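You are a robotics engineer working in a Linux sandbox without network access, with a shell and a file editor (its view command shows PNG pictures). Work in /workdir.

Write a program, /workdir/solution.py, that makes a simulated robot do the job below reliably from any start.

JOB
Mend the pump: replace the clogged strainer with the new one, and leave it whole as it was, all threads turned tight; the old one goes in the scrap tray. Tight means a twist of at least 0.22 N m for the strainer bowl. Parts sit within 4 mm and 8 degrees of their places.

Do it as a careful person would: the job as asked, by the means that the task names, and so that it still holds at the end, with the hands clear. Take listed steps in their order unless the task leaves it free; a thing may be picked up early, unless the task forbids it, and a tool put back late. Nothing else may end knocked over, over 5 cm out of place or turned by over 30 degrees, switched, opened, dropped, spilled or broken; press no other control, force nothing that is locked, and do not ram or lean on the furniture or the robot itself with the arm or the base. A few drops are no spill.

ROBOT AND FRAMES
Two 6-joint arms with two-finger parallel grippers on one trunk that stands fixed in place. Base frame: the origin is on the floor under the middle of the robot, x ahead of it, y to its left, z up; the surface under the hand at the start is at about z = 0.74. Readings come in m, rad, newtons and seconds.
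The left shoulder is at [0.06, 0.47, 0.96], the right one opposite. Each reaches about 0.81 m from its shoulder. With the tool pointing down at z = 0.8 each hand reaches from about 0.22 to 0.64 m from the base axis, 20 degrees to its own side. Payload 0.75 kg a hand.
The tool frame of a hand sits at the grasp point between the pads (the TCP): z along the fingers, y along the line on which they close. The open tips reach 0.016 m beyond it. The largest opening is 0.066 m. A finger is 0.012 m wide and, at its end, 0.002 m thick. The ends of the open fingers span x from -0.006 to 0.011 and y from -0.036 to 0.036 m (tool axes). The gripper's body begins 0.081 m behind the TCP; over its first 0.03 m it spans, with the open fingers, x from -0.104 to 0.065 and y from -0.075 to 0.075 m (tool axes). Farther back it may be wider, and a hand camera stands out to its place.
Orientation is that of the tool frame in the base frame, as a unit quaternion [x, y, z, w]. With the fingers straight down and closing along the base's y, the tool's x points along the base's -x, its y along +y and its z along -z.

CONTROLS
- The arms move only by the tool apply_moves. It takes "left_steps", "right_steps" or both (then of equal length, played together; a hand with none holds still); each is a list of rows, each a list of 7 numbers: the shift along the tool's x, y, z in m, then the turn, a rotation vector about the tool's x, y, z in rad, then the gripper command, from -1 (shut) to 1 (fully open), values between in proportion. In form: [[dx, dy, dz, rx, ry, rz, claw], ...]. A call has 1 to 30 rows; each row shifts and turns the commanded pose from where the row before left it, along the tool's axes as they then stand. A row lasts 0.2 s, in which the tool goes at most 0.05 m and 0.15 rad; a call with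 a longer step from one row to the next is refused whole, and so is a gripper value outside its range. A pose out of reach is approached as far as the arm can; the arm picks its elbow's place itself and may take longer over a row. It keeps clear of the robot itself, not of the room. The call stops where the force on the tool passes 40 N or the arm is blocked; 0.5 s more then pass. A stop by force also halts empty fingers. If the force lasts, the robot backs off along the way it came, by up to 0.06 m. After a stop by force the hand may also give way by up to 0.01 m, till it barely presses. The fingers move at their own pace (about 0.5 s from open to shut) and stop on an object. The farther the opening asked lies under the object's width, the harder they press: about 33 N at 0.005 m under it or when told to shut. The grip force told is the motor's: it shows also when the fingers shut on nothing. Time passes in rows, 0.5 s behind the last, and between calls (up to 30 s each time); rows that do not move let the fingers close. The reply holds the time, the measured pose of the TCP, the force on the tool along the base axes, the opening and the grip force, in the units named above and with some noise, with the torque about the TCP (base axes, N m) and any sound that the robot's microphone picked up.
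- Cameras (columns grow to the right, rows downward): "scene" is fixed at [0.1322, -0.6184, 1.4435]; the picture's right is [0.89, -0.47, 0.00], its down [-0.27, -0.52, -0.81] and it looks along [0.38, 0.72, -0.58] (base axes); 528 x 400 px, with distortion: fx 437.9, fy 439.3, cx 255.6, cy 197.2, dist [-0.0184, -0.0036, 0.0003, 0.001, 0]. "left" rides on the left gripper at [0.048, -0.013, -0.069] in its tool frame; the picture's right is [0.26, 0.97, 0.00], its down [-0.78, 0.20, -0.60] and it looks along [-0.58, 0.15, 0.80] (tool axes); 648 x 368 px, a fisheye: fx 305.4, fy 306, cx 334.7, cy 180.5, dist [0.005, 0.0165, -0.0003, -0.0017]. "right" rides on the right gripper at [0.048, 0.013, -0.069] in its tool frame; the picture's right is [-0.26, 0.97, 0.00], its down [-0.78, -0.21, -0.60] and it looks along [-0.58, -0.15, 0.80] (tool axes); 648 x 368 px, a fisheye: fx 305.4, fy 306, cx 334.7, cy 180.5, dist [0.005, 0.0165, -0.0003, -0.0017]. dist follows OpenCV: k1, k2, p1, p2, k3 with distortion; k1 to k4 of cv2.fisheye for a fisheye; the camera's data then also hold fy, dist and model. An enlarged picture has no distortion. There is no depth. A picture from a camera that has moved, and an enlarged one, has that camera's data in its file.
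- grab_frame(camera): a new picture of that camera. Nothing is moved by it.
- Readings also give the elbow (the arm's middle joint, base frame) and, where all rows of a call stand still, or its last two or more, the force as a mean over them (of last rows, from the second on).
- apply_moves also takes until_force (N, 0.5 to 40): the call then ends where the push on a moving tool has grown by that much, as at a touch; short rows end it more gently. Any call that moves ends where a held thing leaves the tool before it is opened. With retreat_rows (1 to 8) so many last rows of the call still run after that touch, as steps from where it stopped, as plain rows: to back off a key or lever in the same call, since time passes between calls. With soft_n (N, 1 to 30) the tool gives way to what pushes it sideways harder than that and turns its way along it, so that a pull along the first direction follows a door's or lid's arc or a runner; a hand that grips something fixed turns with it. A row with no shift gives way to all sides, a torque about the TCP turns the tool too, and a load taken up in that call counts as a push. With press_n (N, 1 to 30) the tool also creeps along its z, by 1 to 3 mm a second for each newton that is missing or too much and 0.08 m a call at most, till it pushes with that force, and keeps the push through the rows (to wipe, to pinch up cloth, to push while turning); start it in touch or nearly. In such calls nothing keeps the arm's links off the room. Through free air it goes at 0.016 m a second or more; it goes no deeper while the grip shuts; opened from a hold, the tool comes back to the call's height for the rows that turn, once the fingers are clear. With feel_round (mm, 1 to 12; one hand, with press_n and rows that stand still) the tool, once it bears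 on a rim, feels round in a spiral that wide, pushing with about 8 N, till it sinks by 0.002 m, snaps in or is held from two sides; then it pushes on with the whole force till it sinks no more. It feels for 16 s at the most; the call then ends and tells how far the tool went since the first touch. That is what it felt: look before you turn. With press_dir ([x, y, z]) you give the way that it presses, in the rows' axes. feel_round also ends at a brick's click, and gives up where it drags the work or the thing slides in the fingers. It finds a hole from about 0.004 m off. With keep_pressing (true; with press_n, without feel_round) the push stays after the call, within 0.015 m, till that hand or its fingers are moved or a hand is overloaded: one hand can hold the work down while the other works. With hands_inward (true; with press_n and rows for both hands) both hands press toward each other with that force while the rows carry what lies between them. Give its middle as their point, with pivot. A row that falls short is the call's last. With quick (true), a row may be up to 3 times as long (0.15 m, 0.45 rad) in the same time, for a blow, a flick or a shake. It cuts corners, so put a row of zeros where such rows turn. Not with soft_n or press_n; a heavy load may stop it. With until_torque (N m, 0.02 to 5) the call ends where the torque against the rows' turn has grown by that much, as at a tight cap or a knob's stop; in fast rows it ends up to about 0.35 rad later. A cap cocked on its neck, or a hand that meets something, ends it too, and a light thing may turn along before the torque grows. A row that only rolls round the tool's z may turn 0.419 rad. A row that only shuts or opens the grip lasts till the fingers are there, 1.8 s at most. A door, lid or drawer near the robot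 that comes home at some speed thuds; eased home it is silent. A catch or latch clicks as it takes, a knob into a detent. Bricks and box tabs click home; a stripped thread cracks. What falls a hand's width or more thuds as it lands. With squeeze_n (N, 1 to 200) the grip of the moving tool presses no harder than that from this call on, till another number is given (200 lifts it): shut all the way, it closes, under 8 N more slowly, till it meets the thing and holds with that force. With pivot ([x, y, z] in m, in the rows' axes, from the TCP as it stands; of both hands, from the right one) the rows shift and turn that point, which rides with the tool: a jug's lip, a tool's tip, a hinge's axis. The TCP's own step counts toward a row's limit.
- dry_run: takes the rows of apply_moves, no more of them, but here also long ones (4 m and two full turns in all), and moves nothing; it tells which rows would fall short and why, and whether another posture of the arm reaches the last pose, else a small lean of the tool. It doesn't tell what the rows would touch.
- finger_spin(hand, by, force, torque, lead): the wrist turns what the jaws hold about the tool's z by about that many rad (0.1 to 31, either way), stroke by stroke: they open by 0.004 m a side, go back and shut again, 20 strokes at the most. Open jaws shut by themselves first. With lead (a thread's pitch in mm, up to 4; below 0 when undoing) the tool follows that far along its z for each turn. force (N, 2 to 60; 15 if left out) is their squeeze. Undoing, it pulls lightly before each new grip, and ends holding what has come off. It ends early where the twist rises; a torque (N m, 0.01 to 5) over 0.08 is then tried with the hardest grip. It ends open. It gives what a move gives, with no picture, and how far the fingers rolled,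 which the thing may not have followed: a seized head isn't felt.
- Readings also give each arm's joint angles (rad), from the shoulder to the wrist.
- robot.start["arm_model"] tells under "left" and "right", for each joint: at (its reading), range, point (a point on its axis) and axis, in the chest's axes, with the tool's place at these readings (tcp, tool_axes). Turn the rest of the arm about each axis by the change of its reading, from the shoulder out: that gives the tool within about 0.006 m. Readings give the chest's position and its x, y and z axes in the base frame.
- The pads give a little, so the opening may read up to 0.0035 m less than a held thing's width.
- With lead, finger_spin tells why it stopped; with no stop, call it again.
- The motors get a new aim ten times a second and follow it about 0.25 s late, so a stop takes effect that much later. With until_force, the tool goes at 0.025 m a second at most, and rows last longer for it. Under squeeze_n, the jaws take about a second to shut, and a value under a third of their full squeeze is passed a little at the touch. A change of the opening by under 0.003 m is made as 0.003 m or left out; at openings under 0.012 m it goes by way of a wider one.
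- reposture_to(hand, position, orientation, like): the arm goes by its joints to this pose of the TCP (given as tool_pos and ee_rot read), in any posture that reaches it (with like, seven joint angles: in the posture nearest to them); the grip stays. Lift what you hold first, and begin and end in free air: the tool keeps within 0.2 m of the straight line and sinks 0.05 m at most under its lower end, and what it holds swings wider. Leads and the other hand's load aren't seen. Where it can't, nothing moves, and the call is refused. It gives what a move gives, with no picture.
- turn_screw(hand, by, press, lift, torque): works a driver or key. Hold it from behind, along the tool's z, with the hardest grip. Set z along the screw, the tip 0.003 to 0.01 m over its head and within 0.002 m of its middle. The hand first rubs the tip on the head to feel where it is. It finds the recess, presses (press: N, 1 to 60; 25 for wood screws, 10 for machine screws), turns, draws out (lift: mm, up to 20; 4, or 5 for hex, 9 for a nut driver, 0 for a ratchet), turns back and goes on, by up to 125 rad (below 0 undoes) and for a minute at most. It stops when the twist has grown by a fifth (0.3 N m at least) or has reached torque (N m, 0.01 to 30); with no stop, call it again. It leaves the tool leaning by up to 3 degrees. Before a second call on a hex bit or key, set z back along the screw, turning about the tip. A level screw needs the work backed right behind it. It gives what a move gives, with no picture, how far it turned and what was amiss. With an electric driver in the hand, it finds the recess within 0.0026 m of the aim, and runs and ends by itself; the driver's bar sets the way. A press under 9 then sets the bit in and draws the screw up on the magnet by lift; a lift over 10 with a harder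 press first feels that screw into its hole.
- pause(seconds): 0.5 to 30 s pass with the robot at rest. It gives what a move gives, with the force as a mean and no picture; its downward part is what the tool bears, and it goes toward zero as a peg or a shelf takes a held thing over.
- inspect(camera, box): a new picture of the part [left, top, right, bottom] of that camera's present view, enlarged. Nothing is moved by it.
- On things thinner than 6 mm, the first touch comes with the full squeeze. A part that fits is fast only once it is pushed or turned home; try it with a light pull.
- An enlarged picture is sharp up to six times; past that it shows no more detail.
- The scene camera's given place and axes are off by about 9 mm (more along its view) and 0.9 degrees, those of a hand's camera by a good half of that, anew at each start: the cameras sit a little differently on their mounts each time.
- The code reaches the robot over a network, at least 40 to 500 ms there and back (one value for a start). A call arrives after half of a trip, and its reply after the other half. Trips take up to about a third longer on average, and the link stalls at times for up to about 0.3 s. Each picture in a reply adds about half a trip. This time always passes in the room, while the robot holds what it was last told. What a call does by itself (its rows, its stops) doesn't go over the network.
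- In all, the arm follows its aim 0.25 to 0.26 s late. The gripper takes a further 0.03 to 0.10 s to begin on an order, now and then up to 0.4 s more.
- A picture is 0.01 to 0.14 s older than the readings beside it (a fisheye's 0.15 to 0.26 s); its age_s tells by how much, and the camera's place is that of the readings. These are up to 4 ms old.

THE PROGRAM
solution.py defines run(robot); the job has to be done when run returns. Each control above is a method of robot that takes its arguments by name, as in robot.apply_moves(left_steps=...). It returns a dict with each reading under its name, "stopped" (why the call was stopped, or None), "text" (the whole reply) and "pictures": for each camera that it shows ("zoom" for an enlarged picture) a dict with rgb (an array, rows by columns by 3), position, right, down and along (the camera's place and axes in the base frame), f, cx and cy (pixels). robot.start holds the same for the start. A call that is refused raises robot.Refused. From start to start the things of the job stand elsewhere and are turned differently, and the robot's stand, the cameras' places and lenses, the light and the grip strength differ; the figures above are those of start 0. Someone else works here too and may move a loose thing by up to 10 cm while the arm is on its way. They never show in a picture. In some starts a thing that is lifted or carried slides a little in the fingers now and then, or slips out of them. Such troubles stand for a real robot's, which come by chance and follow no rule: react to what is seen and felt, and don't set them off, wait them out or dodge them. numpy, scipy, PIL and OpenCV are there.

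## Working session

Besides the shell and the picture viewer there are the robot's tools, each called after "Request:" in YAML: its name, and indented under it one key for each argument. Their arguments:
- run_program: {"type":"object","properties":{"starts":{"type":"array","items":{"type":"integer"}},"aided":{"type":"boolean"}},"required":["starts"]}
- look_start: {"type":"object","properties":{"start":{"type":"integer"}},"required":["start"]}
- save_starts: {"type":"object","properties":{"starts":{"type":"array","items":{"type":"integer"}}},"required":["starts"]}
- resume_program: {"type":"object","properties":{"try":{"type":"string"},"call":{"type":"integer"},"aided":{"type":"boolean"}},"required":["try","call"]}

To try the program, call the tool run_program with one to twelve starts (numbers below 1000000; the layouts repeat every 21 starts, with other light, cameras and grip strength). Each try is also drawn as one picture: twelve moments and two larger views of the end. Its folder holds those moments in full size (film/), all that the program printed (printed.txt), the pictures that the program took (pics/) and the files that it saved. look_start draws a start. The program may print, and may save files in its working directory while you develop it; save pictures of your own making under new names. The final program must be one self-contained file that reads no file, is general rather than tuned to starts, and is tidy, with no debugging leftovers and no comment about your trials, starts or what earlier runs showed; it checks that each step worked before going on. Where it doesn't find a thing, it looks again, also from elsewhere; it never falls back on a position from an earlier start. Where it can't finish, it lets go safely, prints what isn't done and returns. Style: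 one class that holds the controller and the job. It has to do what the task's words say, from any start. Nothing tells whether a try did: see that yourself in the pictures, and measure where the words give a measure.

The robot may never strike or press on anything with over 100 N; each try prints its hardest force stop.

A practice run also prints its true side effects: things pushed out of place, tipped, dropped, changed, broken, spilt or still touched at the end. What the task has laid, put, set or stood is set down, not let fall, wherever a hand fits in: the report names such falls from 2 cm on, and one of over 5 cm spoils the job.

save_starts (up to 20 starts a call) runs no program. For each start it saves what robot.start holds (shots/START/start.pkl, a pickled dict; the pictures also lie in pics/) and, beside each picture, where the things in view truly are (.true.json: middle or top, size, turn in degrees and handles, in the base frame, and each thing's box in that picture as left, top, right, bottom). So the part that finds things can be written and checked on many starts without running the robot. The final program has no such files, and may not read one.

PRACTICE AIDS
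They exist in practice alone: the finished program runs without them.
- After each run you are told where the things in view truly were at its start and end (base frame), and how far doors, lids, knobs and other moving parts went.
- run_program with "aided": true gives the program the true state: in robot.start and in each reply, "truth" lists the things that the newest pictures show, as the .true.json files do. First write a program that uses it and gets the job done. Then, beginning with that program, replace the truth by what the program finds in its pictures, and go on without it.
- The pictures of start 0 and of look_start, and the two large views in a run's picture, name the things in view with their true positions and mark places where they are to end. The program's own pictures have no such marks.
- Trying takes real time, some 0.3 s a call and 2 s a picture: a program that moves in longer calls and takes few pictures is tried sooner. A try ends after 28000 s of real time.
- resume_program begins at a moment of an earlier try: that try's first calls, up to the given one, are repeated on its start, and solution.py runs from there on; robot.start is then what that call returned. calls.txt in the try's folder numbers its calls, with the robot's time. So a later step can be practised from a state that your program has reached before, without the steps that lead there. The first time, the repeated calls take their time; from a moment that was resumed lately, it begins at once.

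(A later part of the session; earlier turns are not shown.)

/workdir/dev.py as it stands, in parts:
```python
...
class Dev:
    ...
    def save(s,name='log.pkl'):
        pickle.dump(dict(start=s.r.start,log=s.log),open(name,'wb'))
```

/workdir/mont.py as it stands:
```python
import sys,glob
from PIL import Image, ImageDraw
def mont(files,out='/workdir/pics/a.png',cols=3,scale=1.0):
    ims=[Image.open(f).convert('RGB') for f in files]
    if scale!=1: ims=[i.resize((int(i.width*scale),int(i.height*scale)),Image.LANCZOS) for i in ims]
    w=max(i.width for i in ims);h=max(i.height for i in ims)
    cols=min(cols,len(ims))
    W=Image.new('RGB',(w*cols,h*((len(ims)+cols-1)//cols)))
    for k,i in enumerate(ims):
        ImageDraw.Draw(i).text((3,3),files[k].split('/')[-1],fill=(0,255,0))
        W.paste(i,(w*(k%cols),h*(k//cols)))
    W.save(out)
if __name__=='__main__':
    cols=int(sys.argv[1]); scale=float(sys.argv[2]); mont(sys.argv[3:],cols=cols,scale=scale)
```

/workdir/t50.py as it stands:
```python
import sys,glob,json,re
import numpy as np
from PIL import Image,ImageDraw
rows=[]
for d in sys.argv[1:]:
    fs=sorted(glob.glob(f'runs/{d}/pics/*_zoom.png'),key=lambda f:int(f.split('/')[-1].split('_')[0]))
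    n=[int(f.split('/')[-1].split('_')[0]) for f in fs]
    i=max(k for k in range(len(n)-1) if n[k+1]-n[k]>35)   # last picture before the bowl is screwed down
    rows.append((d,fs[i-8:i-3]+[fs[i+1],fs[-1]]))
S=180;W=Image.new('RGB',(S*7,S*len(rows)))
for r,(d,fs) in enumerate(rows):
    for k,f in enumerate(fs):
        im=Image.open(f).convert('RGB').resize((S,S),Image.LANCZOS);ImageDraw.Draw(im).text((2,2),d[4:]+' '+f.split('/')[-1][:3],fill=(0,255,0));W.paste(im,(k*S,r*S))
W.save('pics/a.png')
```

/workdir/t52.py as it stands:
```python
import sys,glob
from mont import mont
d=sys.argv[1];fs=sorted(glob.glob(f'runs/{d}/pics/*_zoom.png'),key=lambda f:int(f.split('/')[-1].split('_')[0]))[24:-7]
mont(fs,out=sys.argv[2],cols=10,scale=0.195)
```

View /workdir/pics/b.png

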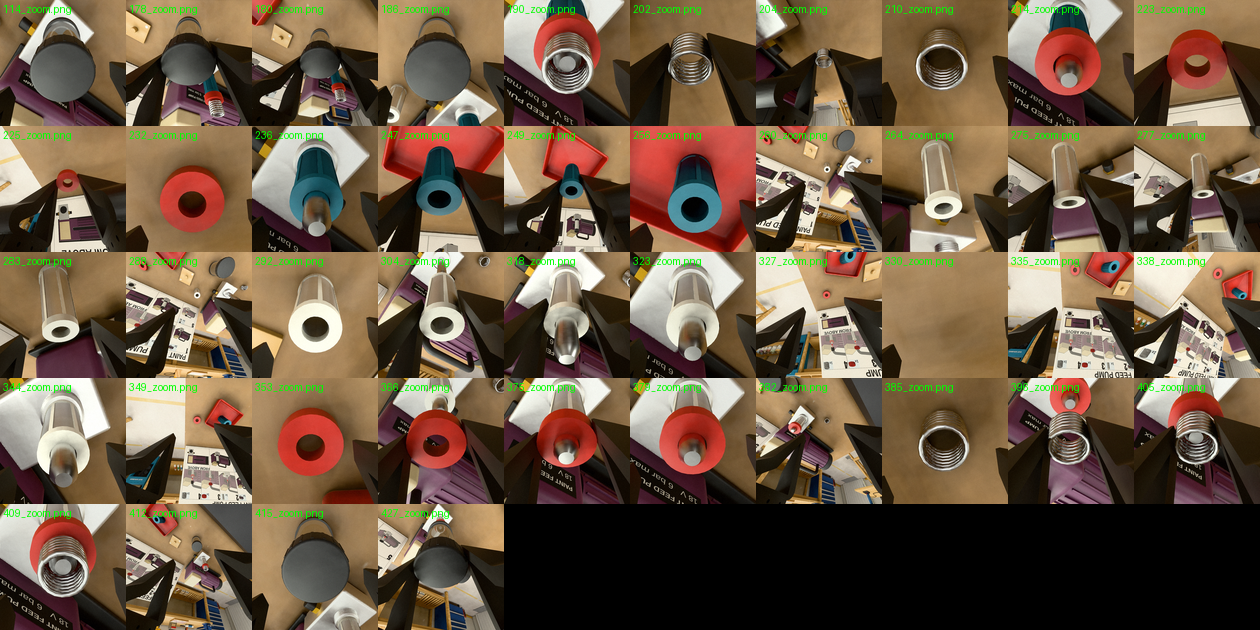

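View /workdir/pics/a.png

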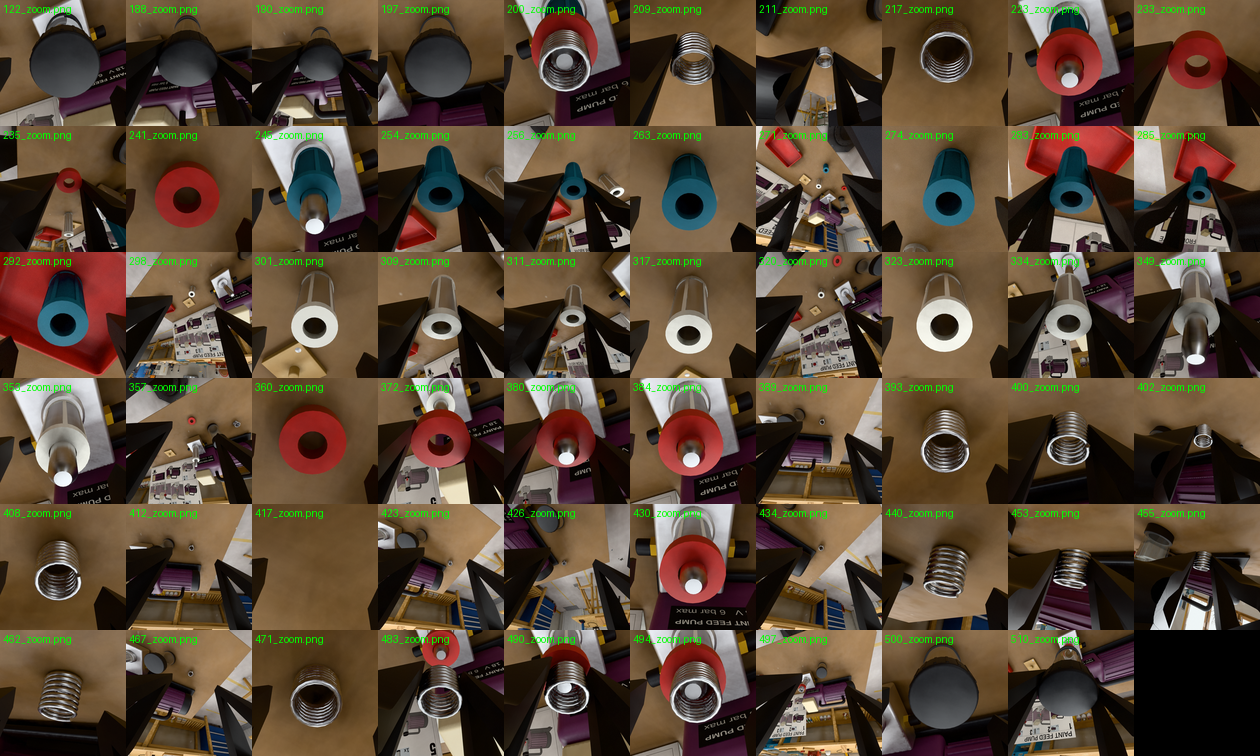

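Request:
run_program:
  starts: [104,105,106,107,108,109,110,111,112,113,116,122]
  aided: false

```text
start 104: the program ran to its end; ended at 1213 s after 488 calls; force stops 0; side effects: none; picture: runs/073_start104/film.png
truly, at the start (base frame, m): new strainer middle [0.568, 0.014, 0.775], turned 18.0 degrees; sealing disc middle [0.47, 0.15, 0.885], turned -90.0 degrees; strainer bowl middle [0.47, 0.15, 0.86], turned -90.0 degrees; clogged strainer middle [0.47, 0.15, 0.844], turned -90.0 degrees; scrap top [0.395, -0.211, 0.744], turned -65.0 degrees; scrap tray middle [0.395, -0.211, 0.755], turned -65.0 degrees; paint feed pump middle [0.547, 0.265, 0.835], turned -90.0 degrees
truly, at the end (base frame, m): new strainer middle [0.471, 0.15, 0.844], turned 80.0 degrees; sealing disc middle [0.471, 0.15, 0.885], turned -83.0 degrees; strainer bowl middle [0.47, 0.15, 0.86], turned -30.0 degrees; clogged strainer middle [0.395, -0.207, 0.779], turned -129.0 degrees; scrap top [0.395, -0.211, 0.744], turned -65.0 degrees
The bowl is tight with 0.46 N m and stands -0.2 mm over its seat.
The pump is mended and the old strainer is in the scrap tray.

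start 105: the program ran to its end; ended at 1268 s after 509 calls; force stops 0; side effects: none; picture: runs/073_start105/film.png
truly, at the start (base frame, m): new strainer middle [0.527, -0.08, 0.783], turned -52.0 degrees; sealing disc middle [0.47, 0.15, 0.885], turned -90.0 degrees; strainer bowl middle [0.47, 0.15, 0.86], turned -90.0 degrees; clogged strainer middle [0.47, 0.15, 0.844], turned -90.0 degrees; scrap top [0.48, -0.222, 0.744], turned -99.0 degrees; scrap tray middle [0.48, -0.222, 0.755], turned -99.0 degrees
truly, at the end (base frame, m): new strainer middle [0.47, 0.15, 0.844], turned -21.0 degrees; strainer bowl middle [0.47, 0.15, 0.86], turned -71.0 degrees; clogged strainer middle [0.478, -0.221, 0.779], turned -137.0 degrees; scrap top [0.48, -0.222, 0.744], turned -99.0 degrees
Setback: the bowl slipped out of the fingers.
The bowl is tight with 0.52 N m and stands -0.2 mm over its seat.
The pump is mended and the old strainer is in the scrap tray.

start 106: the program ran to its end; ended at 1200 s after 463 calls; force stops 0; side effects: none; picture: runs/073_start106/film.png
truly, at the start (base frame, m): new strainer middle [0.355, -0.013, 0.775], turned -108.0 degrees; sealing disc middle [0.42, 0.2, 0.885], turned -90.0 degrees; strainer bowl middle [0.42, 0.2, 0.86], turned -90.0 degrees; clogged strainer middle [0.42, 0.2, 0.844], turned -90.0 degrees; scrap top [0.369, -0.157, 0.744], turned -69.0 degrees; scrap tray middle [0.369, -0.157, 0.755], turned -69.0 degrees; paint feed pump middle [0.497, 0.315, 0.835], turned -90.0 degrees
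truly, at the end (base frame, m): new strainer middle [0.42, 0.2, 0.844], turned -84.0 degrees; sealing disc middle [0.42, 0.199, 0.885], turned -81.0 degrees; strainer bowl middle [0.42, 0.2, 0.86], turned -17.0 degrees; clogged strainer middle [0.373, -0.168, 0.779], turned 175.0 degrees; scrap top [0.369, -0.157, 0.744], turned -69.0 degrees; paint feed pump middle [0.497, 0.315, 0.835], turned -90.0 degrees
Setback: the old strainer slipped out of the fingers.
The bowl is tight with 0.42 N m and stands 0.5 mm over its seat.
The pump is mended and the old strainer is in the scrap tray.

start 107: the program ran to its end; ended at 1200 s after 462 calls; force stops 0; side effects: none; picture: runs/073_start107/film.png
truly, at the start (base frame, m): new strainer middle [0.315, 0.12, 0.775], turned -172.0 degrees; sealing disc middle [0.47, 0.15, 0.885], turned -90.0 degrees; strainer bowl middle [0.47, 0.15, 0.86], turned -90.0 degrees; clogged strainer middle [0.47, 0.15, 0.844], turned -90.0 degrees; scrap top [0.411, -0.146, 0.744], turned -57.0 degrees; paint feed pump middle [0.547, 0.265, 0.835], turned -90.0 degrees; scrap tray middle [0.411, -0.146, 0.755], turned -57.0 degrees
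truly, at the end (base frame, m): new strainer middle [0.47, 0.151, 0.844], turned -160.0 degrees; sealing disc middle [0.47, 0.15, 0.885], turned -89.0 degrees; strainer bowl middle [0.47, 0.15, 0.86], turned -42.0 degrees; clogged strainer middle [0.408, -0.142, 0.779], turned -131.0 degrees; scrap top [0.411, -0.146, 0.744], turned -57.0 degrees
The bowl is tight with 0.44 N m and stands -0.3 mm over its seat.
The pump is mended and the old strainer is in the scrap tray.

start 108: the program ran to its end; ended at 1325 s after 479 calls; force stops 0; side effects: none; picture: runs/073_start108/film.png
truly, at the start (base frame, m): new strainer middle [0.422, -0.003, 0.775], turned 84.0 degrees; sealing disc middle [0.42, 0.1, 0.885], turned -90.0 degrees; strainer bowl middle [0.42, 0.1, 0.86], turned -90.0 degrees; clogged strainer middle [0.42, 0.1, 0.844], turned -90.0 degrees; scrap top [0.464, -0.26, 0.744], turned -114.0 degrees; paint feed pump middle [0.497, 0.215, 0.835], turned -90.0 degrees; scrap tray middle [0.464, -0.26, 0.755], turned -114.0 degrees
truly, at the end (base frame, m): new strainer middle [0.419, 0.1, 0.844], turned 64.0 degrees; sealing disc middle [0.421, 0.1, 0.885], turned -88.0 degrees; strainer bowl middle [0.42, 0.1, 0.86], turned -37.0 degrees; clogged strainer middle [0.459, -0.271, 0.779], turned -136.0 degrees; scrap top [0.464, -0.26, 0.744], turned -114.0 degrees
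The bowl is tight with 0.42 N m and stands 0.3 mm over its seat.
The pump is mended and the old strainer is in the scrap tray.

start 109: the program ran to its end; ended at 1343 s after 502 calls; force stops 0; side effects: none; picture: runs/073_start109/film.png
truly, at the start (base frame, m): new strainer middle [0.289, -0.045, 0.775], turned 31.0 degrees; sealing disc middle [0.42, 0.1, 0.885], turned -90.0 degrees; strainer bowl middle [0.42, 0.1, 0.86], turned -90.0 degrees; clogged strainer middle [0.42, 0.1, 0.844], turned -90.0 degrees; scrap top [0.5, -0.256, 0.744], turned -89.0 degrees; paint feed pump middle [0.497, 0.215, 0.835], turned -90.0 degrees; scrap tray middle [0.5, -0.256, 0.755], turned -89.0 degrees
truly, at the end (base frame, m): new strainer middle [0.421, 0.1, 0.844], turned 57.0 degrees; sealing disc middle [0.421, 0.099, 0.885], turned -89.0 degrees; strainer bowl middle [0.42, 0.1, 0.86], turned -22.0 degrees; clogged strainer middle [0.5, -0.264, 0.779], turned -134.0 degrees; scrap top [0.5, -0.256, 0.744], turned -89.0 degrees
Setback: the spring is not where it should be.
The bowl is tight with 0.42 N m and stands 0.1 mm over its seat.
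The pump is mended and the old strainer is in the scrap tray.

start 110: the program ran to its end; ended at 1298 s after 471 calls; force stops 0; side effects: none; picture: runs/073_start110/film.png
truly, at the start (base frame, m): new strainer middle [0.422, 0.062, 0.775], turned -151.0 degrees; sealing disc middle [0.42, 0.2, 0.885], turned -90.0 degrees; strainer bowl middle [0.42, 0.2, 0.86], turned -90.0 degrees; clogged strainer middle [0.42, 0.2, 0.844], turned -90.0 degrees; scrap top [0.397, -0.146, 0.744], turned -100.0 degrees; paint feed pump middle [0.497, 0.315, 0.835], turned -90.0 degrees; scrap tray middle [0.397, -0.146, 0.755], turned -100.0 degrees
truly, at the end (base frame, m): new strainer middle [0.42, 0.199, 0.844], turned -138.0 degrees; sealing disc middle [0.42, 0.199, 0.885], turned -88.0 degrees; spring middle [0.42, 0.199, 0.903], turned -80.0 degrees; strainer bowl middle [0.42, 0.2, 0.86], turned -20.0 degrees; clogged strainer middle [0.395, -0.142, 0.779], turned -142.0 degrees; scrap top [0.397, -0.146, 0.744], turned -100.0 degrees; paint feed pump middle [0.497, 0.315, 0.835], turned -90.0 degrees
The bowl is tight with 0.45 N m and stands 0.1 mm over its seat.
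The pump is mended and the old strainer is in the scrap tray.

start 111: the program ran to its end; ended at 1291 s after 471 calls; force stops 0; side effects: none; picture: runs/073_start111/film.png
truly, at the start (base frame, m): new strainer middle [0.487, -0.075, 0.775], turned -166.0 degrees; sealing disc middle [0.37, 0.15, 0.885], turned -90.0 degrees; strainer bowl middle [0.37, 0.15, 0.86], turned -90.0 degrees; clogged strainer middle [0.37, 0.15, 0.844], turned -90.0 degrees; scrap top [0.451, -0.206, 0.744], turned -71.0 degrees; paint feed pump middle [0.447, 0.265, 0.835], turned -90.0 degrees; scrap tray middle [0.451, -0.206, 0.755], turned -71.0 degrees; pump leaflet middle [0.639, -0.115, 0.873], turned -90.0 degrees
truly, at the end (base frame, m): new strainer middle [0.37, 0.15, 0.844], turned 38.0 degrees; sealing disc middle [0.37, 0.15, 0.885], turned -90.0 degrees; strainer bowl middle [0.37, 0.15, 0.86], turned -5.0 degrees; clogged strainer middle [0.452, -0.216, 0.779], turned -135.0 degrees; scrap top [0.451, -0.206, 0.744], turned -71.0 degrees; paint feed pump middle [0.447, 0.265, 0.835], turned -90.0 degrees
Setback: the bowl is not where it should be.
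The bowl is tight with 0.42 N m and stands 0.1 mm over its seat.
The pump is mended and the old strainer is in the scrap tray.

start 112: the program ran to its end; ended at 1236 s after 456 calls; force stops 0; side effects: none; picture: runs/073_start112/film.png
truly, at the start (base frame, m): new strainer middle [0.286, 0.097, 0.775], turned 47.0 degrees; sealing disc middle [0.368, 0.156, 0.885], turned -45.0 degrees; strainer bowl middle [0.368, 0.156, 0.86], turned -45.0 degrees; clogged strainer middle [0.368, 0.156, 0.844], turned -45.0 degrees; scrap top [0.61, -0.087, 0.744], turned -71.0 degrees; paint feed pump middle [0.341, 0.291, 0.835], turned -45.0 degrees
truly, at the end (base frame, m): new strainer middle [0.368, 0.156, 0.844], turned 115.0 degrees; sealing disc middle [0.368, 0.156, 0.885], turned -43.0 degrees; strainer bowl middle [0.368, 0.156, 0.86], turned 18.0 degrees; clogged strainer middle [0.603, -0.121, 0.779], turned -139.0 degrees; scrap top [0.61, -0.087, 0.744], turned -71.0 degrees; paint feed pump middle [0.341, 0.291, 0.835], turned -45.0 degrees
The bowl is tight with 0.46 N m and stands -0.4 mm over its seat.
The pump is mended and the old strainer is in the scrap tray.

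start 113: the program ran to its end; ended at 1327 s after 458 calls; force stops 0; side effects: none; picture: runs/073_start113/film.png
truly, at the start (base frame, m): new strainer middle [0.456, 0.084, 0.775], turned 35.0 degrees; sealing disc middle [0.509, 0.156, 0.885], turned -45.0 degrees; strainer bowl middle [0.509, 0.156, 0.86], turned -45.0 degrees; clogged strainer middle [0.509, 0.156, 0.844], turned -45.0 degrees; scrap top [0.637, -0.122, 0.744], turned -12.0 degrees; paint feed pump middle [0.482, 0.291, 0.835], turned -45.0 degrees
truly, at the end (base frame, m): new strainer middle [0.509, 0.156, 0.844], turned 2.0 degrees; sealing disc middle [0.51, 0.155, 0.885], turned -46.0 degrees; strainer bowl middle [0.509, 0.156, 0.86], turned 16.0 degrees; clogged strainer middle [0.612, -0.136, 0.779], turned -40.0 degrees; scrap top [0.637, -0.122, 0.744], turned -12.0 degrees; paint feed pump middle [0.482, 0.291, 0.835], turned -45.0 degrees
The bowl is tight with 0.42 N m and stands 0.7 mm over its seat.
The pump is mended and the old strainer is in the scrap tray.

start 116: the program ran to its end; ended at 1075 s after 441 calls; force stops 0; side effects: none; picture: runs/073_start116/film.png
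truly, at the start (base frame, m): new strainer middle [0.432, -0.154, 0.775], turned 164.0 degrees; sealing disc middle [0.37, -0.05, 0.885], turned -90.0 degrees; strainer bowl middle [0.37, -0.05, 0.86], turned -90.0 degrees; clogged strainer middle [0.37, -0.05, 0.844], turned -90.0 degrees; scrap top [0.327, -0.365, 0.744], turned -111.0 degrees; paint feed pump middle [0.447, 0.065, 0.835], turned -90.0 degrees; scrap tray middle [0.327, -0.365, 0.755], turned -111.0 degrees
truly, at the end (base frame, m): new strainer middle [0.37, -0.049, 0.844], turned 130.0 degrees; sealing disc middle [0.37, -0.049, 0.885], turned -87.0 degrees; strainer bowl middle [0.37, -0.05, 0.86], turned -22.0 degrees; clogged strainer middle [0.332, -0.366, 0.779], turned -123.0 degrees; scrap top [0.327, -0.365, 0.744], turned -111.0 degrees; scrap tray middle [0.327, -0.365, 0.755], turned -111.0 degrees
The bowl is tight with 0.42 N m and stands 0.5 mm over its seat.
The pump is mended and the old strainer is in the scrap tray.

start 122: the program ran to its end; ended at 1267 s after 472 calls; force stops 0; side effects: none; picture: runs/073_start122/film.png
truly, at the start (base frame, m): new strainer middle [0.477, 0.028, 0.775], turned 127.0 degrees; sealing disc middle [0.438, 0.156, 0.885], turned -45.0 degrees; strainer bowl middle [0.438, 0.156, 0.86], turned -45.0 degrees; clogged strainer middle [0.438, 0.156, 0.844], turned -45.0 degrees; scrap top [0.625, -0.144, 0.744], turned -75.0 degrees; paint feed pump middle [0.412, 0.291, 0.835], turned -45.0 degrees
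truly, at the end (base frame, m): new strainer middle [0.438, 0.155, 0.844], turned 138.0 degrees; sealing disc middle [0.438, 0.155, 0.885], turned -53.0 degrees; strainer bowl middle [0.438, 0.156, 0.86], turned 6.0 degrees; clogged strainer middle [0.621, -0.16, 0.779], turned -165.0 degrees; scrap top [0.625, -0.144, 0.744], turned -75.0 degrees; paint feed pump middle [0.412, 0.291, 0.835], turned -45.0 degrees
The bowl is tight with 0.48 N m and stands -0.1 mm over its seat.
The pump is mended and the old strainer is in the scrap tray.
```

```bash
cd /workdir && python3 t50.py 073_start{104,105,106,107,108,109} && cp pics/a.png pics/b.png && python3 t50.py 073_start{110,111,112,113,116,122} && python3 t52.py 073_start109 pics/c.png && python3 t52.py 073_start111 pics/d.png && python3 - <<'E'
from PIL import Image
a,b=Image.open('/workdir/pics/c.png'),Image.open('/workdir/pics/d.png');w=Image.new('RGB',(a.width,a.height+b.height+10),'white');w.paste(a,(0,0));w.paste(b,(0,a.height+10));w.save('/workdir/pics/c.png')
E
cmp solution.py job_072.py && cmp solution.py runs/073_start122/solution.py && echo same
```

```text
same
```

View /workdir/pics/b.png

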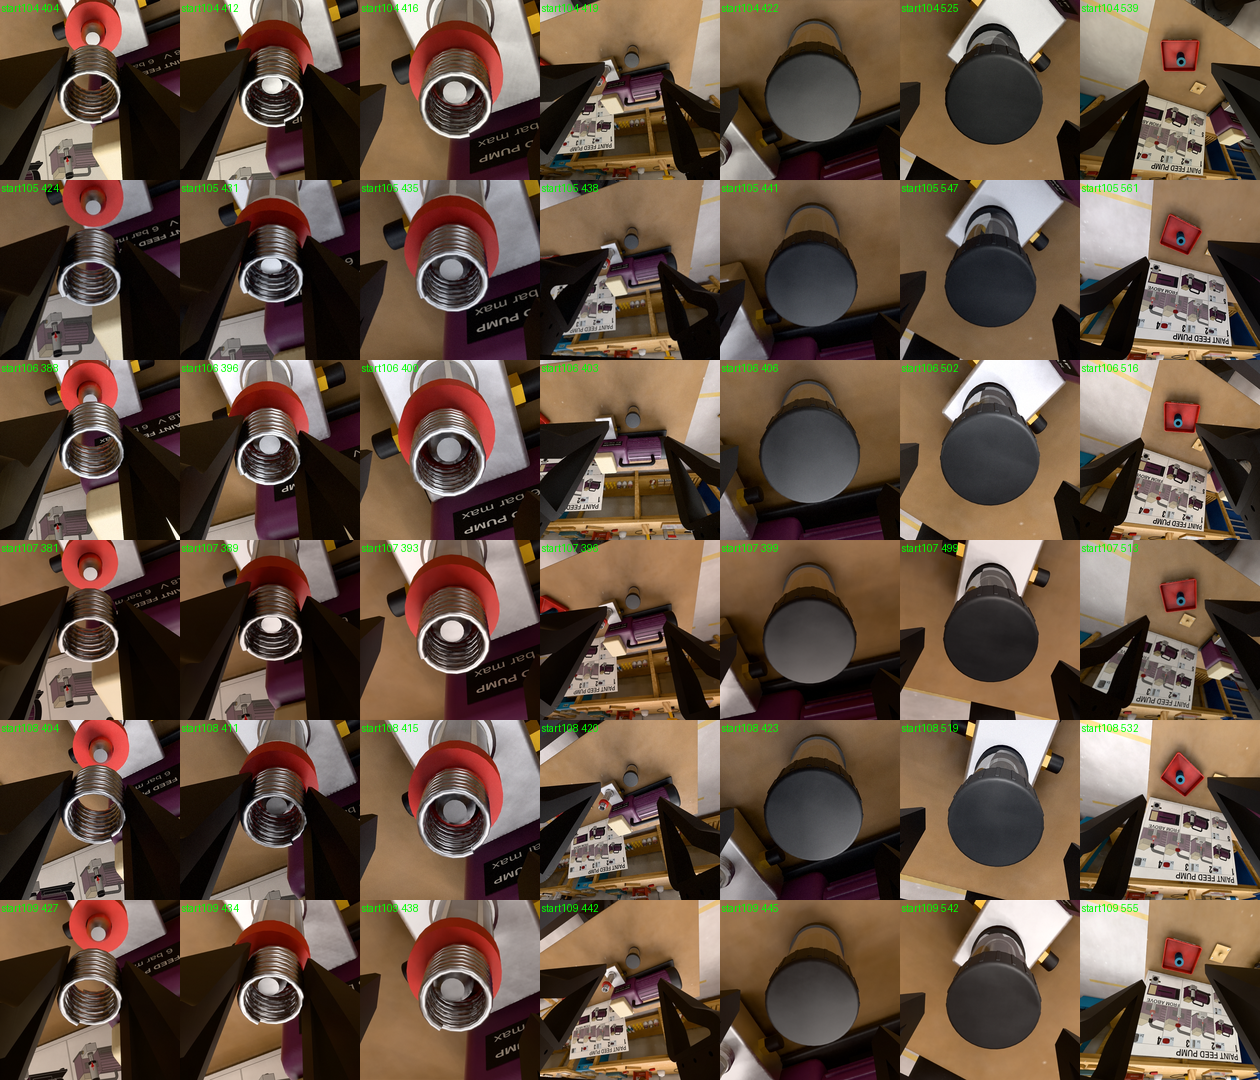

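View /workdir/pics/a.png

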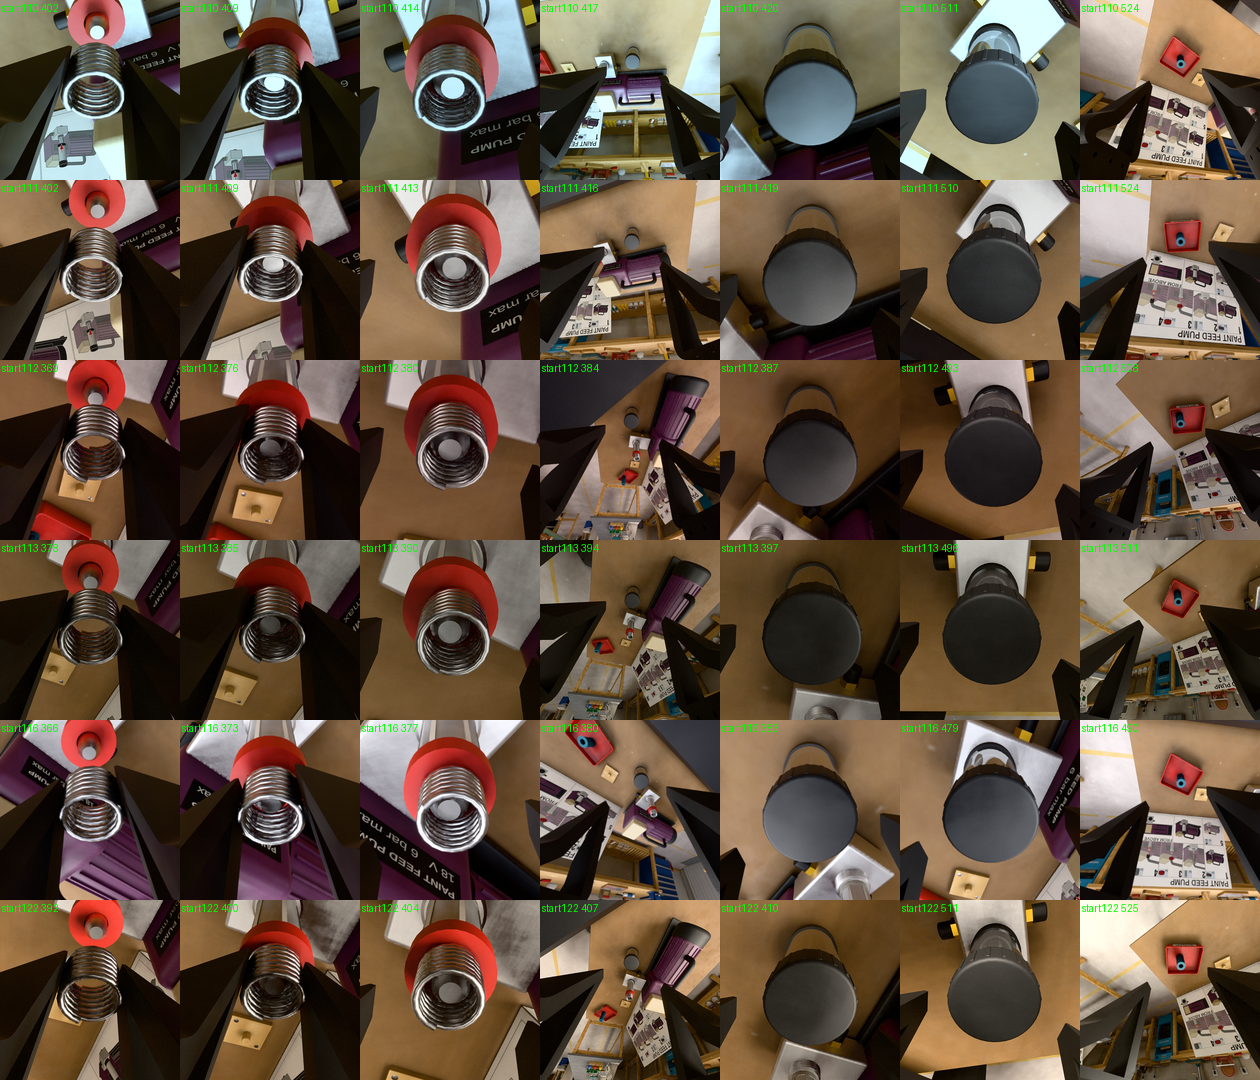

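View /workdir/pics/c.png

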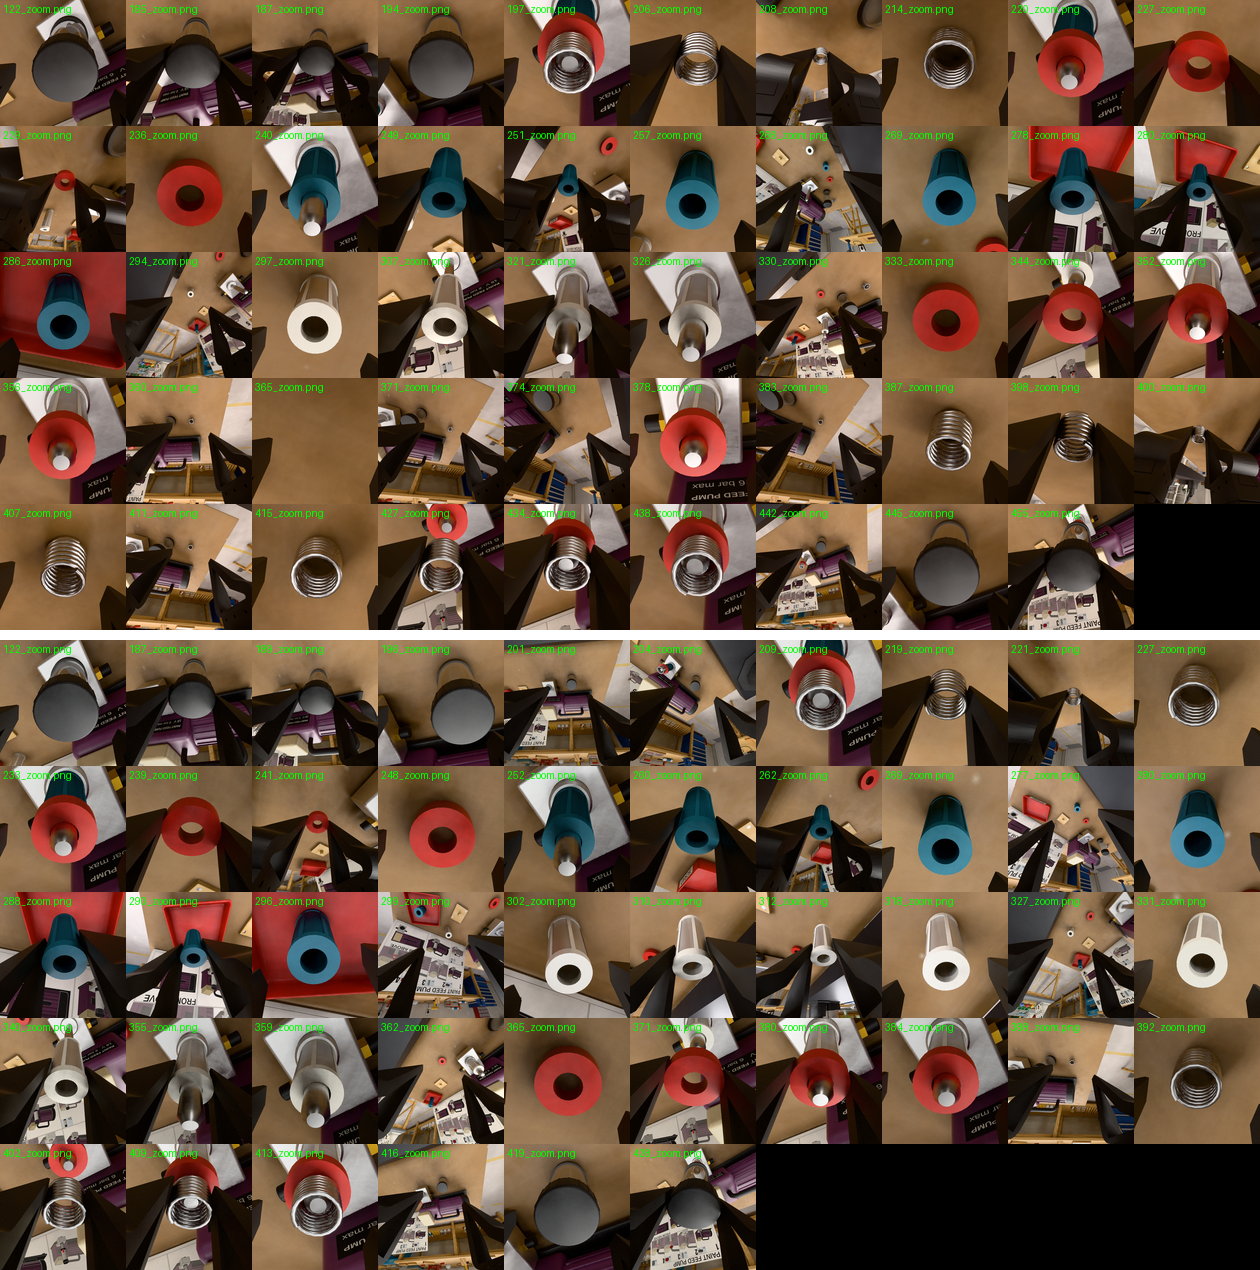

